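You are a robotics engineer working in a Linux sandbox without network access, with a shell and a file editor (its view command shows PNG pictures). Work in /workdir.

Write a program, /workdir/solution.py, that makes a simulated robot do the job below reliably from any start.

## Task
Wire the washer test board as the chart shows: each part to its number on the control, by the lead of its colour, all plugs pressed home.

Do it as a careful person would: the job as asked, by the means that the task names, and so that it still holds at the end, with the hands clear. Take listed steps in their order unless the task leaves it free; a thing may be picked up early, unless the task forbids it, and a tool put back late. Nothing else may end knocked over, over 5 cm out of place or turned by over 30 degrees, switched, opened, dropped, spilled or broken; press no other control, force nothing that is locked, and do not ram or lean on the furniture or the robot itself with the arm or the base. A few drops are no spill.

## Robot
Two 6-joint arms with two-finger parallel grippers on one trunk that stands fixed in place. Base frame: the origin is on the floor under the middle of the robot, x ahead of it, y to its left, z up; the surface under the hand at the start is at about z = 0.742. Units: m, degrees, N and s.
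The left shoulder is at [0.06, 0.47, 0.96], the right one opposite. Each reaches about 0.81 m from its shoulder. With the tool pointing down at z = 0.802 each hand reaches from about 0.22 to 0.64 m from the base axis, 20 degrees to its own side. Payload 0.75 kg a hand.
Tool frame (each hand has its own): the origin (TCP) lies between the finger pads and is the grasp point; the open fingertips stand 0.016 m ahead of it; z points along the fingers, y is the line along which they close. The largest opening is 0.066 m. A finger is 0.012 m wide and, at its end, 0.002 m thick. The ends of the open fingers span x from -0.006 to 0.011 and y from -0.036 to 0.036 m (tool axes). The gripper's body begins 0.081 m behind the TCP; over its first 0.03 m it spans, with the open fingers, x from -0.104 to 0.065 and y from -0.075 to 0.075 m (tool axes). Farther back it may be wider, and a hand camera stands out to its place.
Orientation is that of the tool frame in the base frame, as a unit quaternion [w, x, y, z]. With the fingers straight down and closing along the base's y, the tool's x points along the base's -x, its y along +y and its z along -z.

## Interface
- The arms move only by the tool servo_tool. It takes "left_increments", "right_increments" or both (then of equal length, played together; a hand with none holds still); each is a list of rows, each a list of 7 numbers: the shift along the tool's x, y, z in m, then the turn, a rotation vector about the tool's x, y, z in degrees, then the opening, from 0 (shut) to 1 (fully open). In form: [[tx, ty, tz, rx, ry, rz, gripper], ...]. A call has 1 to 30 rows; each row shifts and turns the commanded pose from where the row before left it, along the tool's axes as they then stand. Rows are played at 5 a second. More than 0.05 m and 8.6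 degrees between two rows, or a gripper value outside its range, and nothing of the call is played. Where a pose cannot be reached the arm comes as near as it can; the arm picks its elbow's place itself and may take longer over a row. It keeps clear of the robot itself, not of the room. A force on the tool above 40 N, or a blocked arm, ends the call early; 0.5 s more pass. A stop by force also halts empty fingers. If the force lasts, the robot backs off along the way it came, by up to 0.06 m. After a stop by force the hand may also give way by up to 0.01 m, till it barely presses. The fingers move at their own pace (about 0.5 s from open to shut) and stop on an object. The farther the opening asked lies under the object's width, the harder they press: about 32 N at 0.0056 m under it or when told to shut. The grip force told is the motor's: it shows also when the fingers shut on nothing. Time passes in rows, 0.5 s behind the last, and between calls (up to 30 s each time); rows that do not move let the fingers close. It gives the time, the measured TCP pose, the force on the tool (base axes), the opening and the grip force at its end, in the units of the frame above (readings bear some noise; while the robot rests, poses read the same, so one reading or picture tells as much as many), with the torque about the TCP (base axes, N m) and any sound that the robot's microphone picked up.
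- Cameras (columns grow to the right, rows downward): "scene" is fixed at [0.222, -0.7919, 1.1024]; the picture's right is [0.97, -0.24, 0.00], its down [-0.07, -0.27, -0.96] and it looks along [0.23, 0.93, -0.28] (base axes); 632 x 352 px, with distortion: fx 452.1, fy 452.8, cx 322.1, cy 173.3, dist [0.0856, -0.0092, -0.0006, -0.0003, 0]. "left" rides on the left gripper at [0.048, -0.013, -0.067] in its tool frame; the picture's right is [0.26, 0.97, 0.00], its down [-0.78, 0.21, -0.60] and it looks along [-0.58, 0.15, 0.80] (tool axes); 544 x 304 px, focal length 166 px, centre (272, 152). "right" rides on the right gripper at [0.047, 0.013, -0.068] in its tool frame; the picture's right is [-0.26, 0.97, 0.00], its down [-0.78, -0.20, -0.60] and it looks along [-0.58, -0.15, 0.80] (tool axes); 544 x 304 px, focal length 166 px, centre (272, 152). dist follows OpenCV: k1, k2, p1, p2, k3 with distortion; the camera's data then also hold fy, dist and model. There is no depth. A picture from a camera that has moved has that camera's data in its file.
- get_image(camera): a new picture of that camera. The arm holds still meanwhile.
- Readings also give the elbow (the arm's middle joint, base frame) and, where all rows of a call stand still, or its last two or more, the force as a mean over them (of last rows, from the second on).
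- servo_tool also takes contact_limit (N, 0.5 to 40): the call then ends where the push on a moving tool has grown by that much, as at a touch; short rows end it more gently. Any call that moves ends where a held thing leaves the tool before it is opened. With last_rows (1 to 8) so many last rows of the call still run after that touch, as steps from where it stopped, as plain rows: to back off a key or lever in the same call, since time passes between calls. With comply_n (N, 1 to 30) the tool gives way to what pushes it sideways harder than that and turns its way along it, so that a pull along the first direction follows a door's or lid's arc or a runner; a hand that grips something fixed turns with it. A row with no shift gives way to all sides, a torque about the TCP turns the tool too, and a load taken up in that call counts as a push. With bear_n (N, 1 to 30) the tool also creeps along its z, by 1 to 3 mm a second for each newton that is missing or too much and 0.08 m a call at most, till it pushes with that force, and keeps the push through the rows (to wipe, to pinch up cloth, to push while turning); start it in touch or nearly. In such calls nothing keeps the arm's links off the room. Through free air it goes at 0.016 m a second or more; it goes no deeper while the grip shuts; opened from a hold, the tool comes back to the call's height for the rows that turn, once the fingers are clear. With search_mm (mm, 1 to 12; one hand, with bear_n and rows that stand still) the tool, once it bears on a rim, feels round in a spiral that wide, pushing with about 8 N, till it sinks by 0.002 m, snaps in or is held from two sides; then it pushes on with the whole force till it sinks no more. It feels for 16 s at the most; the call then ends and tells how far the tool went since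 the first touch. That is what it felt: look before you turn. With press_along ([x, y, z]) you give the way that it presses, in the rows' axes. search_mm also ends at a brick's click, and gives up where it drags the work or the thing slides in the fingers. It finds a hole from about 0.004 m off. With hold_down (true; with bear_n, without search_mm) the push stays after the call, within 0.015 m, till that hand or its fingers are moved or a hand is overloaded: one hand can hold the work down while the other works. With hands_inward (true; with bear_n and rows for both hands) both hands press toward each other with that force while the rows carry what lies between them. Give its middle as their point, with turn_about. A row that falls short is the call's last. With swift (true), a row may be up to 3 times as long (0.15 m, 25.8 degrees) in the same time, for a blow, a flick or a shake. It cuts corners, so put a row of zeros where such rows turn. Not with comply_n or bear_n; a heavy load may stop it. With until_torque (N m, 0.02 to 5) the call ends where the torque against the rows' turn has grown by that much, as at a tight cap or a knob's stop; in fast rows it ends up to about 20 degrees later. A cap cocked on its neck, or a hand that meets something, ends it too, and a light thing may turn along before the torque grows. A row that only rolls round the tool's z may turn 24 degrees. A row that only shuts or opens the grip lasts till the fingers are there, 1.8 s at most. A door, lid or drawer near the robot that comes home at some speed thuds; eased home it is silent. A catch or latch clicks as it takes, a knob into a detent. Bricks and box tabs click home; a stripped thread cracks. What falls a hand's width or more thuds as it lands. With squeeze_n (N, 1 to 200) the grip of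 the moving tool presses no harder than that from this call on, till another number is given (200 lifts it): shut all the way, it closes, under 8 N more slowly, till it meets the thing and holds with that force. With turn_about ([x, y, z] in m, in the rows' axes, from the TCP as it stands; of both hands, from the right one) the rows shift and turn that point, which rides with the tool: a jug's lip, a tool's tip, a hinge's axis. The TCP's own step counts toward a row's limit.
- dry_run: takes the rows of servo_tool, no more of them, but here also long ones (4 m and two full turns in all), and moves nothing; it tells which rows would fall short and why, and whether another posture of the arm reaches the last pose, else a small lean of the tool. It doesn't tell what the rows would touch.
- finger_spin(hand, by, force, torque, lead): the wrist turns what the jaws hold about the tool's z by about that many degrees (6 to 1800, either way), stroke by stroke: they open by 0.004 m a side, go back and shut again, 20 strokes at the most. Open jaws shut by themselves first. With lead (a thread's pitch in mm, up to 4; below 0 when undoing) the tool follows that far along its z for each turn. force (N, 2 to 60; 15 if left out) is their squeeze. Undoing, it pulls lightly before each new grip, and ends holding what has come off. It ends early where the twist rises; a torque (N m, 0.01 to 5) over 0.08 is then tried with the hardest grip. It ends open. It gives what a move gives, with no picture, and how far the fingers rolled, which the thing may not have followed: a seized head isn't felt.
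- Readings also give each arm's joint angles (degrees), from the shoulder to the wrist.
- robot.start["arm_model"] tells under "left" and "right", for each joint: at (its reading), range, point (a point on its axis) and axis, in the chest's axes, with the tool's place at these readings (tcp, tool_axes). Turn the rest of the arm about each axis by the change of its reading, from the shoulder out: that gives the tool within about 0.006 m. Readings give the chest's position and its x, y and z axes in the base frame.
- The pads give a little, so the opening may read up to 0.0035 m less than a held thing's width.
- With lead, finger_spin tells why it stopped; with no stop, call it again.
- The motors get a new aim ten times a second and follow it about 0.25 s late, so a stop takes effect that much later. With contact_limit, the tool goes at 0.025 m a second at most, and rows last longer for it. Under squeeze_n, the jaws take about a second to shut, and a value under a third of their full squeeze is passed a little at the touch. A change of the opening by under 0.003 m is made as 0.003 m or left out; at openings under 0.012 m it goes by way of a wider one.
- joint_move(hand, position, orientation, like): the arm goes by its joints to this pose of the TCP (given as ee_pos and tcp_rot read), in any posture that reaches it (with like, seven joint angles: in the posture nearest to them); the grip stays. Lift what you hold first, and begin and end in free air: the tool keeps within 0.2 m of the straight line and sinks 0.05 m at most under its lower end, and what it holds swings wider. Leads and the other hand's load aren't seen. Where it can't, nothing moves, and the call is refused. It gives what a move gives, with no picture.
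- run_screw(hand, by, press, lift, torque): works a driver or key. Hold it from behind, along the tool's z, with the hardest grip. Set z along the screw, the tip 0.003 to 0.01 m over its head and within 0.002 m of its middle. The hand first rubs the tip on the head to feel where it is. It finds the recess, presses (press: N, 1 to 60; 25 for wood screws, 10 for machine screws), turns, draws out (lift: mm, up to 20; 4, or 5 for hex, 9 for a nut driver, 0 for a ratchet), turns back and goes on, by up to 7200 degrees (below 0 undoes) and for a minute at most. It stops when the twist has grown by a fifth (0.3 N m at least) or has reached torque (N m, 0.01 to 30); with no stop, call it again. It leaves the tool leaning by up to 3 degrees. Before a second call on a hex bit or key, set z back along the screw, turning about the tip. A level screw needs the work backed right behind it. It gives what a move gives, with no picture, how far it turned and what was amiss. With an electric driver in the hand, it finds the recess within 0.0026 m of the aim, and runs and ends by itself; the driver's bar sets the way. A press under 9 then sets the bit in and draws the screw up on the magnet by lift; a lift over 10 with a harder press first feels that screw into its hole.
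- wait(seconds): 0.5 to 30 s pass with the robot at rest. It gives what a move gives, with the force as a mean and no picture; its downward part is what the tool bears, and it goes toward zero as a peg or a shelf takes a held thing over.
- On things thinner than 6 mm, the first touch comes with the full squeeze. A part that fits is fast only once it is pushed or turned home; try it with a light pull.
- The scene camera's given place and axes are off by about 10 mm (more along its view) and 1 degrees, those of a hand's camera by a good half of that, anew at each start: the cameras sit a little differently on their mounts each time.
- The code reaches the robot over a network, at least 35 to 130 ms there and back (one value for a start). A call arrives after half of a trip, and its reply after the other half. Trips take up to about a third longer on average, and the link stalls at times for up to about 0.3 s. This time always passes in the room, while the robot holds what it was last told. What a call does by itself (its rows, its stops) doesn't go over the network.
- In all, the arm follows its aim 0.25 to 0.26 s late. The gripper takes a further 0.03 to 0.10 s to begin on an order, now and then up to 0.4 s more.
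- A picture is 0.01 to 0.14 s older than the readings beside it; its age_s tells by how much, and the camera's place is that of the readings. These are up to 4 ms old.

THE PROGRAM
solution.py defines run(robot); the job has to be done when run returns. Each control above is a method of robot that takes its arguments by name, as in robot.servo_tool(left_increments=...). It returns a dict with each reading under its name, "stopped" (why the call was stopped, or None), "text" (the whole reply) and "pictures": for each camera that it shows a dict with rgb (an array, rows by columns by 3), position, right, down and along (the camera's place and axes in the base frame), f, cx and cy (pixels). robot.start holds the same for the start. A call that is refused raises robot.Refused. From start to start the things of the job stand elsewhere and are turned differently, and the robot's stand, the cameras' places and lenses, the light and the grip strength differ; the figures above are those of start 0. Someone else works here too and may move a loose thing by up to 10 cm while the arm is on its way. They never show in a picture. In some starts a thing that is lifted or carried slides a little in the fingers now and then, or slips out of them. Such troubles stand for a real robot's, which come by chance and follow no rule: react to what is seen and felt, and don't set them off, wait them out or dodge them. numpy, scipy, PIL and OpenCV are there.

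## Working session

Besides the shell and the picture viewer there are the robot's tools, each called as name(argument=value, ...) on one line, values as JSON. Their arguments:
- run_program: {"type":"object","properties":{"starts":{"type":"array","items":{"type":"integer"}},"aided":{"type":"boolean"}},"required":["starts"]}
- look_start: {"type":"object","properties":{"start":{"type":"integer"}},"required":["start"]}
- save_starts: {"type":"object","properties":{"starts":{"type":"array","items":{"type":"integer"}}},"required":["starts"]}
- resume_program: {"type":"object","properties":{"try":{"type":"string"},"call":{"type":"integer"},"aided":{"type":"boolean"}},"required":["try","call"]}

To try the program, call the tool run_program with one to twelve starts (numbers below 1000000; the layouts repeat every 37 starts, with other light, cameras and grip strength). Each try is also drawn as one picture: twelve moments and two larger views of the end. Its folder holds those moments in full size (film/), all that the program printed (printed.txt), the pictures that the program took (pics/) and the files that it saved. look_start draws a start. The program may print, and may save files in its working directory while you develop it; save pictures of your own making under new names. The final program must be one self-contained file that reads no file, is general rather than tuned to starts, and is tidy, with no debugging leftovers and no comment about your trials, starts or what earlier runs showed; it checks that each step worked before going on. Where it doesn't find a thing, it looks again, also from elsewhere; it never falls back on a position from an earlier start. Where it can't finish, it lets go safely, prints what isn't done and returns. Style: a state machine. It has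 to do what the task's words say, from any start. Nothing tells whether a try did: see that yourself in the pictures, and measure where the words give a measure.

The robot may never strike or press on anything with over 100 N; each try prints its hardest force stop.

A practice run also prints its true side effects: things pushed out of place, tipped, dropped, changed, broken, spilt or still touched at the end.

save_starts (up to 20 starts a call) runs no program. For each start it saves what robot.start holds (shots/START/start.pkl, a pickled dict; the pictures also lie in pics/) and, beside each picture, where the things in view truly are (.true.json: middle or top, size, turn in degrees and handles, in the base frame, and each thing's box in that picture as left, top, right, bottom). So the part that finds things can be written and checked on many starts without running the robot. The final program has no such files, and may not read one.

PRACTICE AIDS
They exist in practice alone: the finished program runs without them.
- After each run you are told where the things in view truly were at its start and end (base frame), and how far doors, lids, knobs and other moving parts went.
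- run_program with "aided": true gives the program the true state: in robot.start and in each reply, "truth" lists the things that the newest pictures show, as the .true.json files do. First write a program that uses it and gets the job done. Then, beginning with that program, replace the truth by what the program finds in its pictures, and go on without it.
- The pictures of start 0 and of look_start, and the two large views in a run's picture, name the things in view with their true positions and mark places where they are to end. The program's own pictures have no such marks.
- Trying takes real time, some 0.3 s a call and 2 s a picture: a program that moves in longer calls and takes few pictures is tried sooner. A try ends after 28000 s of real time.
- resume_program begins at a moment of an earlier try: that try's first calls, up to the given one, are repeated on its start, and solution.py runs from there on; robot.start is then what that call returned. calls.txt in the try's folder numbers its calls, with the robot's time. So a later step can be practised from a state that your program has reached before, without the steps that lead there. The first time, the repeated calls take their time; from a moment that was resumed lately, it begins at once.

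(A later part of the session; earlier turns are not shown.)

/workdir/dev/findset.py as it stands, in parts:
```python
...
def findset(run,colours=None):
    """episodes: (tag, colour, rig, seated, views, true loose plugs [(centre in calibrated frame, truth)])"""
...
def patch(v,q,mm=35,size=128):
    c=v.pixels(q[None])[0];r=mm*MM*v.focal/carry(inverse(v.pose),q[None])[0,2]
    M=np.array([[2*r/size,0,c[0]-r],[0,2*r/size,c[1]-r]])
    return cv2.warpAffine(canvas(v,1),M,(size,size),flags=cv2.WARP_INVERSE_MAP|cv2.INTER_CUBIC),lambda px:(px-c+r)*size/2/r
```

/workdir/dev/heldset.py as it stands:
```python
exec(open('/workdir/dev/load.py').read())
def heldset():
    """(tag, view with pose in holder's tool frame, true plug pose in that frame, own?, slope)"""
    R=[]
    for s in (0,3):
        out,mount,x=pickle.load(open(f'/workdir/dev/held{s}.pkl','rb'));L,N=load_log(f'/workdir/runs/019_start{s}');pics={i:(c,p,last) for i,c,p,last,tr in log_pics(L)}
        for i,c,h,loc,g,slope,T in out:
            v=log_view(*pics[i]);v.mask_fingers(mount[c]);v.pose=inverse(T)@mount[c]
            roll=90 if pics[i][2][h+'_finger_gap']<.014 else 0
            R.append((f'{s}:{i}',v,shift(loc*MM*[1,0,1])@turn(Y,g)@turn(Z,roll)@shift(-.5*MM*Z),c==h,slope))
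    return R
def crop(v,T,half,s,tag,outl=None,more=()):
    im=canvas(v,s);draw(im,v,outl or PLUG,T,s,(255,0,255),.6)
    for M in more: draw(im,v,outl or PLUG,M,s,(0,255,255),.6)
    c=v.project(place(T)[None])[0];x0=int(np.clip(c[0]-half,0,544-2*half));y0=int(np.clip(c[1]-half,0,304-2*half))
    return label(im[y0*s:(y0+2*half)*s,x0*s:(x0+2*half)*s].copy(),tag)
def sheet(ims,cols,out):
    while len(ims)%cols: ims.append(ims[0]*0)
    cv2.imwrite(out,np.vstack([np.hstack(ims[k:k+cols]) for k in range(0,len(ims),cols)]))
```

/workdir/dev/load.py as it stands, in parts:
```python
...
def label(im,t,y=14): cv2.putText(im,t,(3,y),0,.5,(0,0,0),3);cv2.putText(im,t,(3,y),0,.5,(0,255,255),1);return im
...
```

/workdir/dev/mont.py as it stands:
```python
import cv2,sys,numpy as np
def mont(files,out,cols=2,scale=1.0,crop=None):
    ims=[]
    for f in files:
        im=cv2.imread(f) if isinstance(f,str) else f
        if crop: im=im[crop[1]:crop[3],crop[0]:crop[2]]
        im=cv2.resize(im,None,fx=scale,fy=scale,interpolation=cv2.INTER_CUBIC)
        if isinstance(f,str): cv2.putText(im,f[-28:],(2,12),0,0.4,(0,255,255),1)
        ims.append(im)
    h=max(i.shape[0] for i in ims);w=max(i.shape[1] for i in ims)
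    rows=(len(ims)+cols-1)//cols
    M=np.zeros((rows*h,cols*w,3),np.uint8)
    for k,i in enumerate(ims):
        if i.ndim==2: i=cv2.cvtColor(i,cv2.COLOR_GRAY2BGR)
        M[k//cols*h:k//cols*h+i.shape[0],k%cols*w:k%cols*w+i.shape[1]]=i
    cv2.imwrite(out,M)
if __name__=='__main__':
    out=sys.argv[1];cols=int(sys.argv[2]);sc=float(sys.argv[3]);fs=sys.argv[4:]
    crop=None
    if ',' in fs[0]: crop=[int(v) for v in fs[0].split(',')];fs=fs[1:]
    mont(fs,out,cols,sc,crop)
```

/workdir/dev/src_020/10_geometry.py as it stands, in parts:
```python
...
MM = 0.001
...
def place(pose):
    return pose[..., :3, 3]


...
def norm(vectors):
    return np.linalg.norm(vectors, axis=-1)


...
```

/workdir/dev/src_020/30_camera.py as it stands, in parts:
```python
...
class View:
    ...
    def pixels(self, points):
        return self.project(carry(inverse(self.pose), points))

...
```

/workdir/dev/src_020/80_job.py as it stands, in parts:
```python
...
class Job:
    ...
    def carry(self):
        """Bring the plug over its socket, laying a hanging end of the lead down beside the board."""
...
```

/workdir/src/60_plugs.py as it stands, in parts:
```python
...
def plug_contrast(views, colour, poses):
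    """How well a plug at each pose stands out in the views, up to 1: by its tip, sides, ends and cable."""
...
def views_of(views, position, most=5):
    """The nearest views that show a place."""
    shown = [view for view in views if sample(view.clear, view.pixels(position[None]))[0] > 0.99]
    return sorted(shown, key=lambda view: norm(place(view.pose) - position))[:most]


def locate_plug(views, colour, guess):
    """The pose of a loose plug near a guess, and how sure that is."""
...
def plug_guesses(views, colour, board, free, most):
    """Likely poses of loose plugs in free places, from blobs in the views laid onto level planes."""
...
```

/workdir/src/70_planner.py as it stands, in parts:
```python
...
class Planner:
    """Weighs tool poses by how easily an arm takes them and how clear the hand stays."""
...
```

```bash
cd /workdir && cat src/80_job.py
```

```text
# ---------------------------------------------------------------- the job

# The chart: the parts from left to right, each with its lead's colour and its number on the control.
CHART = (("coin drop", "yellow", 2), ("door lock", "red", 1), ("water valve", "blue", 4),
         ("level switch", "green", 5), ("drain pump", "black", 3))
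SOCKETS = {colour: ((0, y), (CONTROL_X, CONTROL_YS[number - 1])) for y, (_, colour, number) in zip(PART_YS, CHART)}
ORDER = ("green", "yellow", "red", "black", "blue")
OPEN = 0.032
SLACK = 0.2


def rank(socket):
    """Of a lead's two sockets the outer one comes first, so that the other end can lie beside the board."""
    return 0.3 * socket[0] - abs(socket[1])


class Job:
    """The state machine: each state is a method that returns the next one."""

    def __init__(self, robot):
        self.rig, self.seated = Rig(), set()
        self.arms = Arms(robot, self.rig)
        self.plan = Planner(self.arms, self.seated)
        self.loose = {colour: [] for colour in SOCKETS}
        self.tries = {socket: 0 for pair in SOCKETS.values() for socket in pair}
        self.views, self.turns, self.passes = [], [], 0
        self.colour = self.socket = self.inserter = None
        self.plug = self.anchor = self.holder = self.held = None

    # Helpers

    def on_board(self, x, y, z):
        return carry(self.rig.board, np.array([[x, y, z]]) * MM)[0]

    def rest_pose(self, hand):
        return tool_pose([0.3, 0.38 * SIDE[hand], 1.02])

    def go(self, goals, pace=1.0):
        """Travel to poses, rising first and sinking last where they lie low."""
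        routes = {}
        for hand, goal in goals.items():
            ends = (self.arms.pose(hand), goal)
            level = self.rig.board[2, 3] + min(0.13, 0.02 + 0.5 * apart(*ends)[0])
            routes[hand] = [self.plan.ease(hand, shift((level - end[2, 3]) * Z) @ end)
                            for end in ends if end[2, 3] < level - 0.02] + [goal]
        return self.arms.move(routes, pace)

    def rest(self, *hands):
        goals = {hand: self.rest_pose(hand) for hand in hands}
        goals = {hand: pose for hand, pose in goals.items() if apart(self.arms.pose(hand), pose)[0] > 0.05}
        if goals:
            self.go(goals)

    def look_from(self, hand, wish):
        self.go({hand: self.plan.ease(hand, wish)})
        return self.arms.look(hand)

    def scan(self, spot):
        """Two views down onto a spot, by the nearer hand."""
        hand = "left" if spot[1] > 0 else "right"
        self.rest(OTHER[hand])
        self.arms.opening[hand] = FULL_GAP
        return [self.look_from(hand, tool_pose(spot + [step, 0, 0.17], -70 * SIDE[hand])) for step in (0.03, -0.06)]

    def loose_plugs(self, views, colour):
        """The poses of this colour's loose plugs that the views show, the clearest first."""
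        guesses = plug_guesses(views, colour, self.rig.board, 5)
        found = [locate_plug(views_of(views, place(guess)) or views, colour, guess) for guess in guesses]
        taken, plugs = [place(self.plan.socket_pose(socket)) for socket in self.seated], []
        note("seen", colour, *[np.r_[place(inverse(self.rig.board) @ p) / MM, s * 100] for p, s in found])  #D
        for pose, sureness in sorted(found, key=lambda entry: -entry[1]):
            if sureness > 0.47 and all(norm(place(pose) - other) > 0.015 for other in taken):
                taken.append(place(pose))
                plugs.append(pose)
        return plugs[:2 - len(self.seated.intersection(SOCKETS[colour]))]

    def held_pose(self):
        if not self.arms.grips(self.holder):
            raise Mishap("the plug has slipped out")
        return self.arms.pose(self.holder) @ self.held

    def measure_held(self, hands, doubt=2 * MM):
        """Look at the held plug with these hands' cameras and correct its pose in the grip."""
        self.held_pose()
        views = [self.arms.look(hand) for hand in hands]
        expected = squared_up(self.held, self.arms.gap(self.holder))
        held, fit = fit_held(views, self.arms.pose(self.holder), expected, doubt)
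        note("held", *hands, fit.share, fit.met, place(held)[::2] / MM, grip_angle(held), "moved", (place(held) - place(self.held))[::2] / MM, grip_angle(held) - grip_angle(self.held))  #D
        shot("held", views, self.arms.pose(self.holder) @ held)  #D
        if fit.share > 0.3:
            self.held = squared_up(held, self.arms.gap(self.holder))
        return views

    def shut_on(self, hand, plug):
        """Shut a hand on a plug at this pose; False if what it met is too thin or too thick for one."""
        held = inverse(self.arms.pose(hand)) @ plug
        self.arms.grip(hand, 0)
        note("shut", hand, self.arms.gap(hand) / MM, place(held) / MM, grip_angle(held))  #D
        if not self.arms.grips(hand) or self.arms.gap(hand) > 18.5 * MM:
            return False
        self.holder, self.held = hand, squared_up(held, self.arms.gap(hand))
        return True

    def let_go(self, hand, distance=0.05):
        self.arms.grip(hand, OPEN)
        if hand == self.holder:
            self.holder = None
        self.arms.move({hand: backed(self.arms.pose(hand), distance)}, 0.6)

    def depth(self):
        """How far the held plug's tip lies below the socket's mouth, unless it is beside it."""
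        miss = place(inverse(self.plan.socket_pose(self.socket)) @ self.held_pose())
        return miss[2] if norm(miss[:2]) < 7 * MM else 0

    def press(self, force, **options):
        """Bear down on the held plug; True if it snaps home."""
        arms, hand = self.arms, self.holder
        arms.play({hand: [arms.aim[hand]] * 4}, bear_n=force, press_along=(-arms.pose(hand)[2, :3]).tolist(), **options)
        note("pressed", force, *options, arms.heard("snap"), mmdeg(inverse(self.plan.socket_pose(self.socket)) @ self.held_pose()), arms.force(hand))  #D
        return arms.heard("snap")

    # States

    def survey(self):
        """Find where the cameras sit on the hands, then calibrate the arms on the board and note the leads."""
        arms, rig = self.arms, self.rig
        first = {hand: arms.look(hand) for hand in HANDS}
        arms.move({hand: self.rest_pose(hand) for hand in HANDS})
        views = []
        for hand in HANDS:
            side = SIDE[hand]
            pictures = [first[hand], arms.look(hand)]
            arms.move({hand: tool_pose([0.37, 0.05 * side, 1.03])})
            view = arms.look(hand)
            rig.mount[hand], share = fit_mount([*pictures, view], inverse(forward(hand, view.joints)) @ view.pose)
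            view = arms.look(hand)
            rough, seen = find_board(view)
            rig.learn(view, rough)
            note("mount", hand, share, seen)  #D
            for x, y, z, yaw, tilt, roll in ((30, 100, 160, 30, -5, 0), (0, 60, 130, -15, 25, 0),
                                             (70, 80, 170, -70, 0, 0), (-20, 120, 250, -80, 70, 100),
                                             (60, 200, 250, -110, 60, 140), (130, 230, 150, -80, 5, 0),
                                             (30, 260, 140, -95, 0, 0), (-50, 230, 150, -60, 0, 0)):
                wish = tool_pose(np.array([x, y * side, z]) * MM, yaw * side, tilt) @ turn(Z, -roll * side)
                views.append(self.look_from(hand, rig.board @ wish))
                ok = rig.learn(views[-1], doubt=4)
                note("survey", hand, ok is not None, arms.joints(hand))  #D
            self.rest(hand)
        for view in views:
            view.pose = rig.tool(view.hand, view.joints) @ rig.mount[view.hand]
        for colour in SOCKETS:
            self.loose[colour] = [place(plug) for plug in self.loose_plugs(views, colour)]
        return self.choose

    def choose(self):
        """Take up the next empty socket, of each lead the outer one first."""
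        for colour in ORDER:
            for socket in sorted(SOCKETS[colour], key=rank):
                if socket not in self.seated and self.tries[socket] < 6:
                    self.tries[socket] += 1
                    self.colour, self.socket = colour, socket
                    self.inserter, self.passes = self.plan.insertion(socket)[0], 0
                    note("=====", colour, socket, self.inserter)  #D
                    return self.find
        return self.finish

    def stations(self):
        return {self.inserter: Planner.REAR, OTHER[self.inserter]: Planner.FRONT}

    def find(self):
        """Look for the lead's loose plugs, first where they were last seen, and choose one."""
        spots = [self.on_board(x, y, TABLE_Z) for x, y in lattice((-30, 140), (-270, -70, 70, 270))]
        if self.loose[self.colour]:
            last = np.mean(self.loose[self.colour], 0)
            spots = sorted([last, *spots], key=lambda spot: norm(spot - last))
        for spot in spots:
            self.views = self.scan(spot)
            plugs = self.loose_plugs(self.views, self.colour)
            if plugs:
                break
        else:
            return self.choose
        plugs.sort(key=lambda plug: self.plan.pick(plug, self.stations())[0])
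        self.plug, self.loose[self.colour] = plugs[0], [place(plug) for plug in plugs]
        goal = place(self.plan.socket_pose(self.socket))
        anchors = [self.on_board(*socket, 30) for socket in self.seated.intersection(SOCKETS[self.colour])]
        anchors += [other for other in self.loose[self.colour][1:] if norm(other - goal) < SLACK]
        self.anchor = anchors[0] if anchors else None
        return self.pick

    def pick(self):
        """Close in on the plug, looking on the way, and take it up."""
        arms, plug = self.arms, self.plug
        cost, hand, pose = self.plan.pick(plug, self.stations())
        self.rest(OTHER[hand])
        arms.opening[hand] = 0.045
        for distance in (0.07, 0.025):
            if cost > UNREACHABLE:
                return self.choose
            if distance > 0.05:
                self.go({hand: backed(pose, distance)})
            else:
                arms.move({hand: backed(pose, distance)}, 0.6)
            self.views = [arms.look(hand), *self.views[:2]]
            plug, sureness = locate_plug(self.views, self.colour, plug, 3 * MM)
            shot("pick", self.views[:1], plug)  #D
            cost, hand, pose = self.plan.pick(plug, {hand: self.stations()[hand]})
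            note("pick", hand, sureness, cost, place(inverse(self.rig.board) @ plug) / MM, plug[2, :3] / DEG, mmdeg(inverse(plug) @ pose)[3:])  #D
            if sureness < 0.4:
                return self.choose
            arms.opening[hand] = OPEN
        arms.move({hand: backed(pose, 0.012)}, 0.4)
        arms.move({hand: pose}, 0.3)
        arms.settle(hand, pose, pose[:3, 1])
        if not self.shut_on(hand, plug):
            self.let_go(hand)
            return self.choose
        arms.move({hand: backed(pose, 0.06)}, 0.5)
        self.measure_held([hand])
        return self.meet

    def meet(self):
        """Bring the plug to where the hands can pass it on till the inserter has it by its rear, tip forward."""
        arms, hand = self.arms, self.holder
        lifted = np.array([0.4, 0.12 * SIDE[hand], self.rig.board[2, 3] + 0.48])
        anchor, reach = (lifted, 0.06) if self.anchor is None else (self.anchor, SLACK)
        cost, plug, turns = self.plan.handover(hand, self.held, self.socket, anchor, reach, self.passes)
        self.passes += 1
        if cost > UNREACHABLE or self.passes > 4:
            note("no handover")  #D
            return self.put_down
        note("meet", cost, place(inverse(self.rig.board) @ plug) / MM, plug[2, :3], norm(place(plug) - anchor), *[self.rig.joints(h, plug @ g) for h, g in [(self.holder, inverse(self.held))] + turns])  #D
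        self.plug, self.turns = plug, list(turns)
        pose = plug @ inverse(self.held)
        rise = shift(max(0, pose[2, 3] - arms.pose(hand)[2, 3]) * 0.7 * Z) @ arms.pose(hand)
        arms.move({hand: [self.plan.ease(hand, rise, angle=30), pose]}, 0.8)
        return self.hand_over

    def hand_over(self):
        """The free hand takes the plug; where it shuts on the other's fingers, it tries farther from them."""
        arms, giver = self.arms, self.holder
        hand, grip = self.turns.pop(0)

        def goal(spacing=0.0):
            plug = self.held_pose()
            plug = plug @ turn(Z, 0 if plug[:3, 0] @ self.plug[:3, 0] > 0 else 180)
            return plug @ shift(-np.sign(grip[2, 2]) * spacing * Z) @ grip

        arms.opening[hand] = OPEN
        distance, angle = apart(arms.pose(hand), goal())
        route = [backed(goal(), 0.03)]
        if distance > 0.12 or angle > 70:
            route = [backed(arms.pose(hand), 0.04)] * int(distance < 0.12) + [backed(goal(), 0.09)] + route
        arms.move({hand: route})
        self.measure_held(HANDS)
        for spacing in np.array([0, 2, 4]) * MM:
            arms.move({hand: goal(spacing)}, 0.3)
            arms.settle(hand, goal(spacing), goal()[:3, 1])
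            if self.shut_on(hand, self.held_pose()):
                break
            arms.grip(hand, OPEN)
        else:
            raise Mishap("the other hand got no hold of the plug")
        self.let_go(giver)
        if self.turns:
            return self.hand_over
        self.measure_held(HANDS)
        arms.move({giver: [backed(arms.pose(giver), 0.05), self.rest_pose(giver)]})
        return self.carry if arms.gap(hand) > 14 * MM else self.meet

    def free_spot(self):
        """A place on the table beside the socket, clear of the other leads' plugs."""
        x, y = min(SOCKETS[self.colour], key=rank)
        others = [plug for colour, plugs in self.loose.items() if colour != self.colour for plug in plugs]
        spots = [self.on_board(ahead, np.sign(y) * 270, TABLE_Z) for ahead in range(0, 140, 20)]
        return max(spots, key=lambda spot: min([0.1] + [norm(spot - other) for other in others])
                   - 0.3 * norm(spot - self.on_board(30 + x / 2, y, 0)))

    def carry(self):
        """Bring the plug over its socket, laying a hanging end of the lead down beside the board."""
        hand = self.holder
        hover = self.plan.socket_pose(self.socket, 0.03) @ inverse(self.held)
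        route = [shift(0.07 * Z) @ hover]
        if self.anchor is None:
            spot = self.free_spot()
            self.loose[self.colour], self.anchor = [spot], spot
            self.arms.move({hand: [self.plan.ease(hand, shift(0.08 * Z) @ self.arms.pose(hand)),
                                   self.plan.ease(hand, put(hover, spot + 0.42 * Z), 0.02, 40)]}, 0.6)
            route = [put(hover, spot + 0.22 * Z)] + route
        else:
            self.loose[self.colour] = [self.anchor]
        self.arms.move({hand: [*(self.plan.ease(hand, pose, 0.02, 25) for pose in route), hover]}, 0.6)
        return self.insert

    def insert(self):
        """Line the tip up with the mouth, feel for it if it misses, and press the plug in till it snaps."""
        arms, hand = self.arms, self.holder
        for _ in range(4):
            view, = self.measure_held([hand])
            board = self.rig.learn(view)
            note("board", None if board is None else mmdeg(inverse(self.rig.board) @ board))  #D
            for height in (0.012, 0.004):
                pose = self.plan.socket_pose(self.socket, height) @ inverse(self.held)
                arms.move({hand: pose}, 0.3)
            arms.settle(hand, pose, Z)
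            shot("hover", [arms.look(hand)], arms.pose(hand) @ self.held)  #D
            note("hover", mmdeg(inverse(self.plan.socket_pose(self.socket)) @ arms.pose(hand) @ self.held), arms.joints(hand))  #D
            home = self.press(8)
            if not home and self.depth() < 2.5 * MM:
                home = self.press(25, search_mm=4)
            if not home and self.depth() > 2 * MM:
                home = self.press(30)
            if not arms.reply["stopped"]:
                arms.move({hand: shift(-3 * MM * Z) @ arms.pose(hand)}, contact_limit=0.5)
            if home:
                self.seated.add(self.socket)
                self.let_go(hand)
                return self.choose
            shot("pressed", [arms.look(hand)], arms.pose(hand) @ self.held)  #D
            arms.move({hand: shift(0.025 * Z) @ pose}, 0.3)
        return self.meet

    def recover(self):
        """After a mishap: clear the empty hands away, then go on with the held plug or look for it again."""
        if self.holder and not self.arms.grips(self.holder):
            fallen = place(self.arms.pose(self.holder)) * [1, 1, 0] + self.on_board(0, 0, TABLE_Z) * Z
            self.holder, self.loose[self.colour] = None, [fallen]
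        for hand in HANDS:
            if hand != self.holder and apart(self.arms.pose(hand), self.rest_pose(hand))[0] > 0.05:
                self.let_go(hand, 0.08)
                self.rest(hand)
        return self.meet if self.holder else self.choose

    def put_down(self):
        """Lay the held plug on the table, to begin with it anew."""
        hand, spot = self.holder, self.free_spot()
        self.rest(OTHER[hand])
        self.go({hand: self.plan.ease(hand, tool_pose(spot + 0.045 * Z), 0.003, 30)}, 0.6)
        self.let_go(hand)
        self.loose[self.colour] = [spot]
        return self.choose

    def finish(self):
        self.rest(*HANDS)
        for part, colour, number in CHART:
            for socket, name in zip(SOCKETS[colour], (f"the {part}", f"control {number}")):
                if socket not in self.seated:
                    print(f"Not done: the {colour} lead is not plugged into {name}.")


def run(robot):
    job = Job(robot)
    state = job.survey
    state = resume(job, robot) or state  #D
    mishaps = 0
    while state:
        snap(job, state.__name__)  #D
        try:
            state = state()
        except (Mishap, robot.Refused) as mishap:
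            print(f"In {state.__name__}: {mishap}")
            note("MISHAP", state.__name__, mishap)  #D
            mishaps += 1
            state = job.recover if mishaps < 12 else None
```

```bash
cd /workdir; ls dev runs; cat dev/t_find.py dev/findset.py
```

```text
dev:
ba.py
boards.pkl
boards0.pkl
bot0.py
bot1.py
bot2.py
build.py
calib1.pkl
calib1.py
calib2.py
calib3.py
calib4.py
calib5.py
debug.py
exp.py
findset.py
finger_ba.py
fric.py
fric2.py
grid.py
held0.pkl
held3.pkl
heldset.py
kin.py
lay.py
lib0.py
load.py
m_collect.py
m_collect2.py
mont.py
ortho.py
plot.py
presses.py
shots.py
src_020
stats.py
stiff.py
t_dims.py
t_find.py
t_held.py
t_ortho.py
t_plan.py
t_plugs.py
tr.py

runs:
003_start0
004_start0
005_start0
006_start0
006_start1
007_start0
008_start0
009_start0
010_start0
011_start0
012_start0
013_start0
014_start0
015_start0
016_start18
016_start2
016_start8
017_start1
017_start18
017_start2
017_start35
017_start6
017_start8
018_start0
018_start21
018_start3
018_start35
018_start4
018_start6
019_start0
019_start3
020_start0
020_start1
020_start19
020_start3
020_start35
020_start4
exec(open('/workdir/dev/findset.py').read())
cols=sys.argv[1].split(',') if sys.argv[1]!='all' else None
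for run in sys.argv[2:]:
    for tag,col,rig,seated,V,T in findset(run,cols):
        class A: pass
        a=A();a.rig=rig;pl=Planner(a,seated);o=f'{tag} {col[:3]} t{[t.get("tilt") for _,t in T]}'
        if not T: continue
        for W in (V[:2],views_of(V,T[0][0],4)):
            t0=time.time();G=plug_guesses(W,col,rig.board,pl.free,4);t1=time.time();o+=' ||'
            for g in G:
                U=views_of(W,place(g));P,sc=locate_plug(U,col,g);k=np.argmin([norm(place(P)-q) for q,_ in T]);d=norm(place(P)-T[k][0])/MM
                c=plug_contrast(U,col,P[None])[0];sh=(sc-.3*c)/.7
                o+=(' *%d/%d(%.0fmm %+.0f)'%(sh*100,c*100,d,np.arccos(-P[2,2])/DEG-T[k][1].get('tilt')) if d<12 else ' %d/%d'%(sh*100,c*100))
        print(o,'%.1f %.1f'%(t1-t0,time.time()-t1),flush=True)
exec(open('/workdir/dev/heldset.py').read())
def findset(run,colours=None):
    """episodes: (tag, colour, rig, seated, views, true loose plugs [(centre in calibrated frame, truth)])"""
    L,N=load_log('/workdir/runs/'+run);pics={i:(c,p,last,tr) for i,c,p,last,tr in log_pics(L)}
    S=[(n[1],n[2],n[3]) for n in N if n[0]=='state'];out=[];cur=None
    last=pickle.loads(S[-1][2]);Bl=last['rig']['board']
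    # offset truth->calibrated from seated plugs
    T={tuple(t['centre']) for i in list(pics)[-25:] for t in pics[i][3] or [] if 'plug' in t['name'] and t.get('tilt',0)<3}
    A=[];Bq=[]
    for so in last['job']['seated']:
        p=carry(Bl,np.array([[*so,11.5]])*MM)[0];d=[t for t in T if norm(np.array(t)-p)<.015]
        if d: A.append(np.mean(d,0));Bq.append(p)
    F=np.eye(4)
    if A:
        A=np.array(A);Bq=np.array(Bq);c0=shift(A.mean(0))
        f=least_squares(lambda x:np.r_[(carry(c0@twist(x)@inverse(c0),A)-Bq).ravel()/MM,x[3:]*100],np.zeros(6));F=c0@twist(f.x)@inverse(c0)
    for (name,i0,blob),(_,i1,_) in zip(S,S[1:]):
        if name not in('find','pick','choose','examine'): cur=None;continue
        if name=='choose': continue
        d=pickle.loads(blob);rig=Rig();vars(rig).update(d['rig']);col=d['job']['colour']
        if colours and col not in colours: continue
        if cur is None or cur[1]!=col: cur=[f'{run[:3]}_{run[9:]}:{i0}',col,rig,set(d['job']['seated']),[],{}];out.append(cur)
        for i in range(i0+1,i1+1):
            k=L[i][1]
            if any(k.get(h+'_increments',[[1]*7])[0][6]==0 for h in HANDS) or L[i][2].get('stopped'): cur=None;break
            if i in pics:
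                c,p,la,tr=pics[i];v=log_view(c,p,la);v.mask_fingers(rig.mount[c]);v.pose=rig.tool(c,v.joints)@rig.mount[c];v.i=i;v.state=name;cur[4].append(v)
                for t in tr or []:
                    if t['name']==col+' plug' and t.get('tilt',0)>8:
                        q=carry(F,np.array([t['centre']]))[0]
                        if all(norm(q-o[0])>.004 for o in cur[5].values()): cur[5][len(cur[5])]=(q,t)
    return [(*e[:5],list(e[5].values())) for e in out if e[4]]
def patch(v,q,mm=35,size=128):
    c=v.pixels(q[None])[0];r=mm*MM*v.focal/carry(inverse(v.pose),q[None])[0,2]
    M=np.array([[2*r/size,0,c[0]-r],[0,2*r/size,c[1]-r]])
    return cv2.warpAffine(canvas(v,1),M,(size,size),flags=cv2.WARP_INVERSE_MAP|cv2.INTER_CUBIC),lambda px:(px-c+r)*size/2/r
```

```bash
cd /workdir && cat dev/build.py dev/load.py dev/stats.py; cat dev/debug*.py 2>/dev/null | head -150; diff dev/src_020/60_plugs.py src/60_plugs.py | head -150
```

```text
"""build solution.py from src/*.py; --debug (log), --main file, --set 'code', --resume run_dir index (state at or before log index)"""
import sys,glob,pickle
a=sys.argv[1:]
src=''.join(open(f).read() for f in sorted(glob.glob('/workdir/src/*.py')))
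if '--main' in a: src+='\n\n'+open(a[a.index('--main')+1]).read()
if '--set' in a: src+='\n\n'+a[a.index('--set')+1]+'\n'
if '--resume' in a:
    i=a.index('--resume');L,N=pickle.load(open(a[i+1]+'/log.pkl','rb'))
    st=[n for n in N if n[0]=='state' and n[2]<=int(a[i+2])][-1]
    src+='\nRESUME=%r\n'%((st[1],st[3]),);print('resume state',st[1],'log index',st[2])
if '--debug' in a: src+='\n\n'+open('/workdir/dev/debug.py').read()
else: src=''.join(l for l in src.splitlines(True) if not l.rstrip().endswith('#D'))
open('/workdir/solution.py','w').write(src)
compile(src,'solution.py','exec')
print(len(src.splitlines()),'lines')
"""dev helper: exec all src files into this namespace, plus drawing helpers"""
import glob,pickle,sys,time,json,os
sys.path.insert(0,'/workdir/dev')
for _f in sorted(glob.glob('/workdir/src/*.py')):
    exec(compile(open(_f).read(),_f,'exec'))
from mont import mont
np.set_printoptions(suppress=True,linewidth=220,precision=3)
def read_pose(d,h):
    q=d[h+'_tcp_rot'];T=shift(d[h+'_ee_pos']);T[:3,:3]=Rotation.from_quat([q[1],q[2],q[3],q[0]]).as_matrix();return T
def canvas(v,s=2,gamma=.7):
    im=((np.clip(v.rgb,0,255)/255)**gamma*255).astype(np.uint8)[...,::-1]
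    return cv2.resize(im,None,fx=s,fy=s,interpolation=cv2.INTER_CUBIC)
def dots(im,px,s=2,col=(0,255,0),r=1):
    for p in px:
        if abs(p).max()<3000: cv2.circle(im,(int(round(((p[0]+.5)*s-.5)*4)),int(round(((p[1]+.5)*s-.5)*4))),int(r*4),col,-1,cv2.LINE_AA,2)
    return im
def draw(im,v,outline,T,s=2,col=(0,255,0),r=.7):
    P=outline.rows[:,:3];px=v.project(carry(T,P))
    ok=(sample(v.clear,px)>.99)&~outline.hidden(P,place(inverse(T)))
    return dots(im,px[ok],s,col,r)
def label(im,t,y=14): cv2.putText(im,t,(3,y),0,.5,(0,0,0),3);cv2.putText(im,t,(3,y),0,.5,(0,255,255),1);return im
def load_log(run):
    L,N=pickle.load(open(f'{run}/log.pkl','rb'))
    for n,k,o in L:
        for p in (o.get('pictures') or {}).values(): p['rgb']=cv2.imdecode(p['rgb'],1)
    return L,N
def log_pics(L):
    """(call index, hand, picture, last reading, truth)"""
    last=None
    for i,(n,k,o) in enumerate(L):
        if 'left_ee_pos' in o: last=o
        for c,p in (o.get('pictures') or {}).items():
            if c!='scene': yield i,c,p,last,o.get('truth')
def log_view(c,p,last):
    a=Arms.__new__(Arms);a.reply=last
    return View(p,c,a.joints(c),a.gap(c))
def dataset(s):
    """calibrated views and true plugs of a collector run"""
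    if s in (0,3,4,6,21,35):
        L,N=load_log(f'runs/018_start{s}');rig=Rig();rig.mount,rig.errors,rig.sightings,rig.board=N[0]
    else:
        L,N=load_log(f'runs/017_start{s}');rig=Rig();rig.mount,_,obs=pickle.load(open('dev/calib1.pkl','rb'))[s]
        for x in obs: rig.sightings[x[1]].append((x[2],x[3],np.linalg.cholesky(np.linalg.inv(np.linalg.inv(x[4])*4+np.diag([.4*MM]*3+[.1*DEG]*3)**2)).T))
        x=obs[1];rig.board=forward(x[1],x[2])@rig.mount[x[1]]@x[3];rig.adjust()
    V=[];T={}
    for i,c,p,last,tr in log_pics(L):
        v=log_view(c,p,last);v.mask_fingers(rig.mount[c]);v.pose=rig.tool(c,v.joints)@rig.mount[c];v.i=i;V.append(v)
        for t in tr or []:
            if 'plug' in t['name']: T[t['name'].split()[0],tuple(np.round(t['centre'],2))]=shift(t['centre'])@turn(Z,t['yaw']+90)@turn(Y,90)@shift(-.0005*Z)
    return rig,V,[(k[0],P) for k,P in T.items()]
SETS=(0,3,4,6,21,35,2,8,18,1)
"""stats.py runglob: per-socket summary"""
import sys,glob,re
for d in sorted(sum((glob.glob('/workdir/runs/'+g) for g in sys.argv[1:]),[])):
    try: T=open(d+'/trace.txt').read().splitlines()
    except: continue
    o=''
    for l in T:
        w=l.split()
        if len(w)<3: continue
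        k=w[2]
        if k=='=====': o+=' |'+w[0]+w[3][:3]+('P' if '(0,' in l else 'C')+':'
        elif k=='seen': o+='s' if '|' in o else ''
        elif k=='pick': o+='p'
        elif k=='shut': g=float(w[4]);o+='W' if 14<g<18.5 else 'N' if 8<g<=14 else '(%.0f)'%g
        elif k=='meet': o+='m'
        elif k=='hover': o+='h'
        elif k=='pressed': o+=('S' if 'search' in l else '' if float(w[3])<20 else 'P')+('!' if 'True' in l else '')
        elif k=='MISHAP': o+='#'
        elif k=='no': o+='X'
    print(d[14:],o)
import pickle as _pk, time as _tm, zlib as _zl
_run=run
NOTES=[]
TRACE=[]
def note(*a):
    f=lambda x:('%.3g'%x if isinstance(x,float) else '['+' '.join('%.1f'%v if abs(v)<20 else '%.0f'%v for v in x)+']' if isinstance(x,np.ndarray) else str(x))
    t=[o['time'] for _,_,o in SPY.log if 'time' in o][-1]
    TRACE.append('%d t%.0f '%(len(SPY.log)-1,t)+' '.join(map(f,a)))
def mmdeg(T): return untwist(T)/([MM]*3+[DEG]*3)
def shot(tag,views,pose):
    for v in views: NOTES.append(('shot',tag,v.index,inverse(v.pose)@pose,v.pose))
def snap(job,name):
    NOTES.append(('state',name,len(SPY.log)-1,_pk.dumps(dict(rig=vars(job.rig),arms={k:v for k,v in vars(job.arms).items() if k in('aim','slack','opening')},job={k:v for k,v in vars(job).items() if k not in('rig','arms','plan','views')}))))
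class _Spy:
    def __init__(s,r): s.r=r;s.start=r.start;s.Refused=r.Refused;s.log=[('start',{},r.start)]
    def __getattr__(s,n):
        f=getattr(s.r,n)
        def g(**k):
            try: o=f(**k)
            except s.Refused as e:
                s.log.append((n,dict(k),{'refused':str(e)}));raise
            s.log.append((n,dict(k),o));return o
        return g
def run(robot):
    np.set_printoptions(suppress=True,linewidth=220,precision=3)
    spy=_Spy(robot);t=_tm.time();c=_tm.process_time()
    globals()['SPY']=spy
    try: _run(spy)
    finally:
        L=[]
        for n,k,o in spy.log:
            o=dict(o)
            if o.get('pictures'): o['pictures']={c_:dict(p,rgb=cv2.imencode('.png',np.asarray(p['rgb']))[1]) for c_,p in o['pictures'].items()}
            L.append((n,k,o))
        open('trace.txt','w').write('\n'.join(TRACE)+'\n')
        _pk.dump((L,NOTES),open('log.pkl','wb'))
        print('real %.0f s, cpu %.0f s, pics %d'%(_tm.time()-t,_tm.process_time()-c,sum(n=='get_image' for n,_,_ in L)))
def resume(job,robot):
    if 'RESUME' not in globals(): return None
    name,blob=RESUME;d=_pk.loads(blob)
    vars(job.rig).update(d['rig']);vars(job.arms).update(d['arms']);seated=d['job'].pop('seated');vars(job).update(d['job']);job.seated.update(seated);job.views=[]
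    return getattr(job,name)
20,29c20,24
<     """Triples of points, one on the lead's colour and two off it, for the sides, the cable and the tip.
< 
<     Each point lies sideways (in half widths of the body, plus mm), along the plug and toward the camera.
<     """
<     sides = [[(side, -2 * side, z, 0), (side, 2 * side, z - 1, 0), (side, 2 * side, z + 1, 0)]
<              for side in (1, -1) for z in (-5, 5)]
<     cable = [[(0, 0, z, 0), (0, 6, z, 0), (0, -6, z, 0)] for z in (-18, -22, -26, -31)]
<     ends = [[(0, 2.5 * side, 9, 6), (0, 2.5 * side, 18, 3), (0, 0, 19, 3)] for side in (1, -1)]
<     ends += [[(side, -3 * side, -8.5, 0), (side, -side, -16.5, 0), (side, -side, -19, 0)] for side in (1, -1)]
<     return np.reshape([sides, cable, ends], (-1, 4))
---
>     """Pairs of points on and around a plug: sideways (in its half widths, plus mm), along it, toward the eye."""
>     body, beside = ([(1, step, z, 0) for z in (-7, 0, 7)] for step in (-2.5, 2.5))
>     tip, around = [(0.25, 0, 17.5, 2)], [(0.6, 3.5, 19, 0), (0, 3, 26.5, 0), (1, 0, -18, 0)]
>     cable, verge = ([(0, step, z, 0) for z in (-19, -24, -29, -34)] for step in (0, 5.5))
>     return np.array(body + beside + tip + around + cable + verge)[:, None] * [[1, 1, 1, 1], [-1, -1, 1, 1]]
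33c28
< PROBES = plug_probes()
---
> PROBES = plug_probes().reshape(-1, 4)
37c32
<     """How much each pixel looks like a lead of this colour."""
---
>     """For each pixel: how much it looks like this colour's lead, and a tint that speaks against that."""
42c37
<             values = ramp(along - 1.2 * np.abs(across), low, high)
---
>             layers = ramp(along - 1.2 * np.abs(across), low, high), np.zeros_like(along)
44,45c39,40
<             values = ramp(view.light, 5.2, 2.8) * 2 * ramp(norm(view.chroma), 0.45, 0.2)
<         view.maps = {colour: values.astype(np.float32)}
---
>             layers = 5.5 - view.light, ramp(norm(view.chroma), 0.2, 0.5)
>         view.maps = {colour: np.dstack(layers).astype(np.float32)}
50,51c45,46
<     """How well a plug at each pose stands out in the views, from -1 to 1."""
<     total, weight = np.zeros((len(poses), 3)), 0.7
---
>     """How well a plug at each pose stands out in the views, up to 1: by its tip, sides, ends and cable."""
>     total, weight = np.zeros((5, len(poses))), 0.1
59,64c54,62
<         values = sample(likeness(view, colour), pixels).reshape(-1, 3, 4, 3)
<         weights = sample(view.clear, pixels).reshape(values.shape).min(-1)
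<         weights *= np.minimum(1, 0.2 * norm(eyes[:, :2]) / norm(eyes) ** 2)[:, None, None] ** 2
<         total += (weights * np.tanh((values[..., 0] - values[..., 1:].max(-1)) / 0.35)).sum(-1)
<         weight += weights.sum(-1)
<     return (total / weight).mean(1) - (total / weight).std(1) / 2
---
>         values, tint = sample(likeness(view, colour), pixels).T.reshape(2, -1, 2, len(poses))
>         body, beside, (tip,), (by_tip, ahead, behind), cable, verge = np.split(values, [3, 6, 7, 10, 14])
>         cues = np.tanh(2.5 * np.array([body.min((0, 1)) - tip.max(0), *((body - beside).mean(0) + by_tip - tip),
>                                        (body[0] - behind + ahead - tip).mean(0)]))
>         cues = np.vstack([cues, np.tanh(5 * (cable - verge).min(1)).mean(0)]) - tint[[0, 1, 2, 6]].mean((0, 1))
>         weights = ramp(sample(view.clear, pixels).mean(1), 0.8, 1)
>         weights *= np.minimum(1, 0.2 * norm(eyes[:, :2]) / norm(eyes) ** 2) ** 2
>         total, weight = total + weights * cues, weight + weights
>     return (total / weight).mean(0) - (total / weight).std(0) / 2
94c92
< def locate_plug(views, colour, guess, doubt=4 * MM):
---
> def locate_plug(views, colour, guess):
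96c94
<     spread = np.array([doubt] * 3 + [10 * DEG] * 2 + [0])
---
>     spread = np.array([2 * MM] * 3 + [8 * DEG] * 2 + [0])
98,101c96,99
<     rough = guess @ twist(found[0])
<     fits = [fit_plug(views, rough @ turn(Z, roll), [1.5 * MM] * 3 + [4 * DEG] * 2 + [12 * DEG]) for roll in (0, 90)]
<     pose, fit = max(fits, key=lambda entry: entry[1].share)
<     return pose, (fit.share + plug_contrast(views, colour, pose[None])[0]) / 2
---
>     poses, fits = zip(*(fit_plug(views, rough @ turn(Z, roll), [2 * MM] * 3 + [7 * DEG] * 2 + [14 * DEG], (6, 4, 3))
>                         for rough in (guess, guess @ twist(found[0])) for roll in (0, 45, 90, 135)))
>     sureness = 0.7 * np.array([fit.share for fit in fits]) + 0.3 * plug_contrast(views, colour, np.array(poses))
>     return poses[sureness.argmax()], sureness.max()
104,108c102,106
< def plug_guesses(views, colour, board, most):
<     """Likely poses of lying plugs, from the views laid onto level planes around the board."""
<     xs, ys = np.arange(-160, 330, 5), np.arange(-480, 480, 5)
<     places, blobs = [], []
<     for level, chance in ((6, 1), (18, 0.8), (34, 0.6), (52, 0.6)):
---
> def plug_guesses(views, colour, board, free, most):
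>     """Likely poses of loose plugs in free places, from blobs in the views laid onto level planes."""
>     xs, ys = np.arange(-170, 330, 3), np.arange(-480, 480, 3)
>     blobs = {1: [], -1: []}
>     for level in (9, 20, 34, 52):
114,127c112,144
<             total, weight = total + weights * sample(likeness(view, colour), pixels), weight + weights
<         spot, ground = (cv2.GaussianBlur(total, (0, 0), size) / (cv2.GaussianBlur(weight, (0, 0), size) + 1e-6)
<                         for size in (0.7, 4))
<         places.append(points.reshape(-1, 3))
<         blobs.append(((spot - ground) * ramp(weight, 0.05, 0.4) * chance).ravel())
<     places = np.concatenate(places)[np.argsort(-np.concatenate(blobs))[:700]]
<     poses = shift(places)[:, None] @ turn(Z, np.arange(0, 360, 15)) @ turn(Y, -90)
<     scores = plug_contrast(views, colour, poses.reshape(-1, 4, 4)).reshape(len(places), -1)
<     guesses = []
<     while len(guesses) < most and scores.max() > 0.05:
<         best = np.unravel_index(scores.argmax(), scores.shape)
<         guesses.append(poses[best])
<         scores[norm(places - places[best[0]]) < 14 * MM] = 0
<     return guesses
---
>             total, weight = total + weights[..., None] * sample(likeness(view, colour), pixels), weight + weights
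>         spot, ground = (cv2.GaussianBlur(total, (0, 0), size) / (cv2.GaussianBlur(weight, (0, 0), size) + 1e-6)[..., None]
>                         for size in (1, 4))
>         for sign, found in blobs.items():
>             strength = sign * (spot - ground)[..., 0] * (1 - spot[..., 1]) * ramp(weight, 0.05, 0.4)
>             peaks = (strength == cv2.dilate(strength, np.ones((3, 3)))) & (strength > 0.04)
>             found.append(np.c_[points[peaks], strength[peaks]])
>     turns = (turn(Z, np.arange(0, 360, 15))[:, None] @ turn(Y, (-90, -125))).reshape(-1, 4, 4)
>     starts = []
>     for sign, along in ((1, -4), (1, 4), (-1, 17)):
>         found = np.vstack(blobs[sign])
>         found = found[np.argsort(-found[:, 3] * free(found[:, :3]))[:120]]
>         starts.extend(shift(found[:, None, :3]) @ turns @ shift(-along * MM * Z))
>     if not starts:
>         return []
> 
>     def score(poses):
>         return plug_contrast(views, colour, poses) * free(place(poses))
> 
>     scores = score(np.concatenate(starts)).reshape(len(starts), -1)
>     best = [starts[index][scores[index].argmax()] for index in np.argsort(-scores.max(1))]
>     found, scores = climb(lambda values: score(twist(values)), untwist(np.array(spaced(best, 7 * MM)[:24])),
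>                           np.array([2.5 * MM] * 3 + [12 * DEG] * 3), brood=40)
>     return spaced(twist(found[scores > 0.2]), 14 * MM)[:most] if scores[0] > 0.2 else []
> 
> 
> def spaced(poses, distance):
>     """The poses without those that lie this near to an earlier one."""
>     kept = []
>     for pose in poses:
>         if not kept or norm(place(np.array(kept)) - place(pose)).min() > distance:
>             kept.append(pose)
>     return kept
```

```bash
cd /workdir && ls runs/020_start1 runs/020_start1/film | head -50; cat dev/heldset.py; cat dev/mont.py; python3 dev/stats.py '020_*'
```

```text
runs/020_start1:
calls.txt
film
film.png
log.pkl
pics
printed.txt
solution.py
trace.txt

runs/020_start1/film:
00_0s.png
01_38s.png
02_91s.png
03_139s.png
04_199s.png
05_387s.png
06_550s.png
07_847s.png
08_1003s.png
09_1173s.png
10_1453s.png
11_1690s.png
exec(open('/workdir/dev/load.py').read())
def heldset():
    """(tag, view with pose in holder's tool frame, true plug pose in that frame, own?, slope)"""
    R=[]
    for s in (0,3):
        out,mount,x=pickle.load(open(f'/workdir/dev/held{s}.pkl','rb'));L,N=load_log(f'/workdir/runs/019_start{s}');pics={i:(c,p,last) for i,c,p,last,tr in log_pics(L)}
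        for i,c,h,loc,g,slope,T in out:
            v=log_view(*pics[i]);v.mask_fingers(mount[c]);v.pose=inverse(T)@mount[c]
            roll=90 if pics[i][2][h+'_finger_gap']<.014 else 0
            R.append((f'{s}:{i}',v,shift(loc*MM*[1,0,1])@turn(Y,g)@turn(Z,roll)@shift(-.5*MM*Z),c==h,slope))
    return R
def crop(v,T,half,s,tag,outl=None,more=()):
    im=canvas(v,s);draw(im,v,outl or PLUG,T,s,(255,0,255),.6)
    for M in more: draw(im,v,outl or PLUG,M,s,(0,255,255),.6)
    c=v.project(place(T)[None])[0];x0=int(np.clip(c[0]-half,0,544-2*half));y0=int(np.clip(c[1]-half,0,304-2*half))
    return label(im[y0*s:(y0+2*half)*s,x0*s:(x0+2*half)*s].copy(),tag)
def sheet(ims,cols,out):
    while len(ims)%cols: ims.append(ims[0]*0)
    cv2.imwrite(out,np.vstack([np.hstack(ims[k:k+cols]) for k in range(0,len(ims),cols)]))
import cv2,sys,numpy as np
def mont(files,out,cols=2,scale=1.0,crop=None):
    ims=[]
    for f in files:
        im=cv2.imread(f) if isinstance(f,str) else f
        if crop: im=im[crop[1]:crop[3],crop[0]:crop[2]]
        im=cv2.resize(im,None,fx=scale,fy=scale,interpolation=cv2.INTER_CUBIC)
        if isinstance(f,str): cv2.putText(im,f[-28:],(2,12),0,0.4,(0,255,255),1)
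        ims.append(im)
    h=max(i.shape[0] for i in ims);w=max(i.shape[1] for i in ims)
    rows=(len(ims)+cols-1)//cols
    M=np.zeros((rows*h,cols*w,3),np.uint8)
    for k,i in enumerate(ims):
        if i.ndim==2: i=cv2.cvtColor(i,cv2.COLOR_GRAY2BGR)
        M[k//cols*h:k//cols*h+i.shape[0],k%cols*w:k%cols*w+i.shape[1]]=i
    cv2.imwrite(out,M)
if __name__=='__main__':
    out=sys.argv[1];cols=int(sys.argv[2]);sc=float(sys.argv[3]);fs=sys.argv[4:]
    crop=None
    if ',' in fs[0]: crop=[int(v) for v in fs[0].split(',')];fs=fs[1:]
    mont(fs,out,cols,sc,crop)
020_start0  |45greP:sppWmWhSPhSPhShS! |122greC:ssssppWm(21)(21)WWhSPhPhPhSm(0)(0)(0)#m(0)(0)(0)#m(0)(0)(0)#X |299greC:sppWmNWhSPhSPhPhPmNWhPhSPhShSPm#m# |460greC:sssssssss |501greC:sssppW#m(0)(0)(0)#m(0)(0)(0)#m(0)(0)(0)#m(0)(0)(0)#X |611greC:sppNmNWhShShSPhSP#m#
020_start1  |45greP:sppWmWWhSPhS! |101greC:sppNmWWhSPhShShSm(21)WWhShShShPm(0)(0)(0)#m(6)(0)(0)#X |299greC:sppNmNWhS! |352yelP:sppWmWWhSPhP! |410yelC:sppNmNWhSPhSPhShSPm(19)NWhSPhShPhSPmN# |599yelC:spp |607yelC:ssppNmNWhSP! |662redP:sppWmWhShShS! |729redC:sppWm(0)WWhS! |791blaP:sppW# |807blaP:sppWmWhShS! |860blaC:ssspp(0) |882blaC:ssssp |900blaC:sssspp |920blaC:ssspp(5) |942blaC:sp |948blaC:sp |954bluC:sppWmWhS! |1001bluP:sppWmWhS!
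020_start19  |45greP:sppWmWWhS! |91greC:sppNmNWhShS! |158yelP:sppWmWWhP! |202yelC:sppNmNWhS! |250redP:sppWmWhS! |289redC:sp |295redC:ssppWmWWhPhS! |355blaP:sppW# |371blaP:sppWmWhS! |407blaC:sssp |421blaC:sppWm#mWhP! |471bluC:sppNmNWhS! |517bluP:spp(0) |531bluP:sppWmWhS!
020_start3  |45greP:sppWmWWhShS! |99greC:sppWmWWhS! |147yelP:sppWmWWhS! |192yelC:sppNmNWhS! |238redP:sppWmWhS! |275redC:sppNmNWhS! |325blaP:sppWmWhP! |368blaC:sp |374blaC:sppNX |391blaC:sp |397blaC:spp# |418blaC:sp |424blaC:sp |430bluC:sppWmWhShS! |483bluP:spp(0) |498bluP:sppWmWhS!
020_start35  |45greP:sppWmWWhS! |91greC:sppNmNWhS! |137yelP:sppWmWWhS! |183yelC:sppNmNWhS! |226redP:sppWmWhS! |266redC:sppWmWWhS! |309blaP:sssssp |331blaP:spp |339blaP:sppWmWhS! |377blaC:sssssp |400blaC:ssp |410blaC:sp |416blaC:sp |422blaC:sssp |436blaC:sssspp |458bluC:sppWmWhS! |496bluP:sppNmNWhShS!
020_start4  |45greP:sppWmWWhS! |93greC:sppWmWWhS! |137yelP:sppWmWWhS! |180yelC:sppWmWhS! |216redP:sppWmWhS! |251redC:sppWmWWhS! |299blaP:sppWmWhP! |336blaC:ssssppWmNWhS! |390bluC:sppWmWhS! |428bluP:sppWmWWhS!
```

View /workdir/start0/pics/000_scene.png

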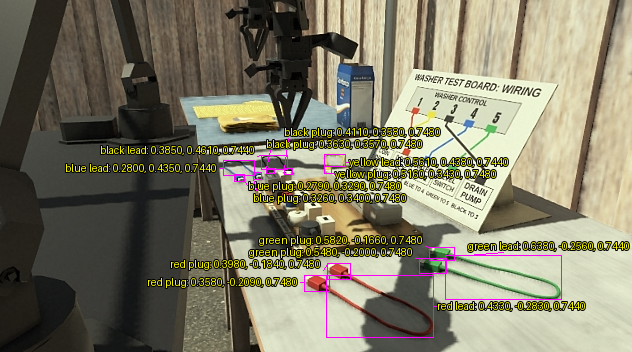

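```bash
cd /workdir && cat > dev/t_find2.py <<'EOF'
exec(open('/workdir/dev/findset.py').read())
cols=sys.argv[1].split(',') if sys.argv[1]!='all' else None
rows=[]
for run in sys.argv[2:]:
    seen=[]
    for tag,col,rig,seated,V,T in findset(run,cols):
        class A: pass
        a=A();a.rig=rig;pl=Planner(a,seated)
        if not T: continue
        if any(norm(T[0][0]-s)<.003 for s in seen): continue
        seen.append(T[0][0])
        W=views_of([v for v in V if v.state=='find'],T[0][0],2)
        if len(W)<2: continue
        G=plug_guesses(W,col,rig.board,pl.free,4);row=[]
        for v in W: row.append(label(patch(v,T[0][0])[0],tag[4:]))
        for g in G:
            U=views_of(W,place(g));P,sc=locate_plug(U,col,g);c=plug_contrast(U,col,P[None])[0];sh=(sc-.3*c)/.7
            for v in W:
                im,f=patch(v,place(P));px=f(v.pixels(carry(P,np.array([[0,0,0],[0,0,17.]])*MM)))
                cv2.circle(im,tuple(px[0].astype(int).tolist()),2,(0,0,255),-1);cv2.circle(im,tuple(px[1].astype(int).tolist()),2,(0,255,0),-1)
                row.append(label(im,'%d/%d %d'%(sh*100,c*100,len(U))))
        while len(row)<10: row.append(row[0]*0)
        rows.append(np.hstack(row))
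cv2.imwrite('view/f2.png',np.vstack(rows[:10]))
EOF
python3 dev/t_find2.py black 020_start1 020_start3 020_start35
```

```text
(no output)
```

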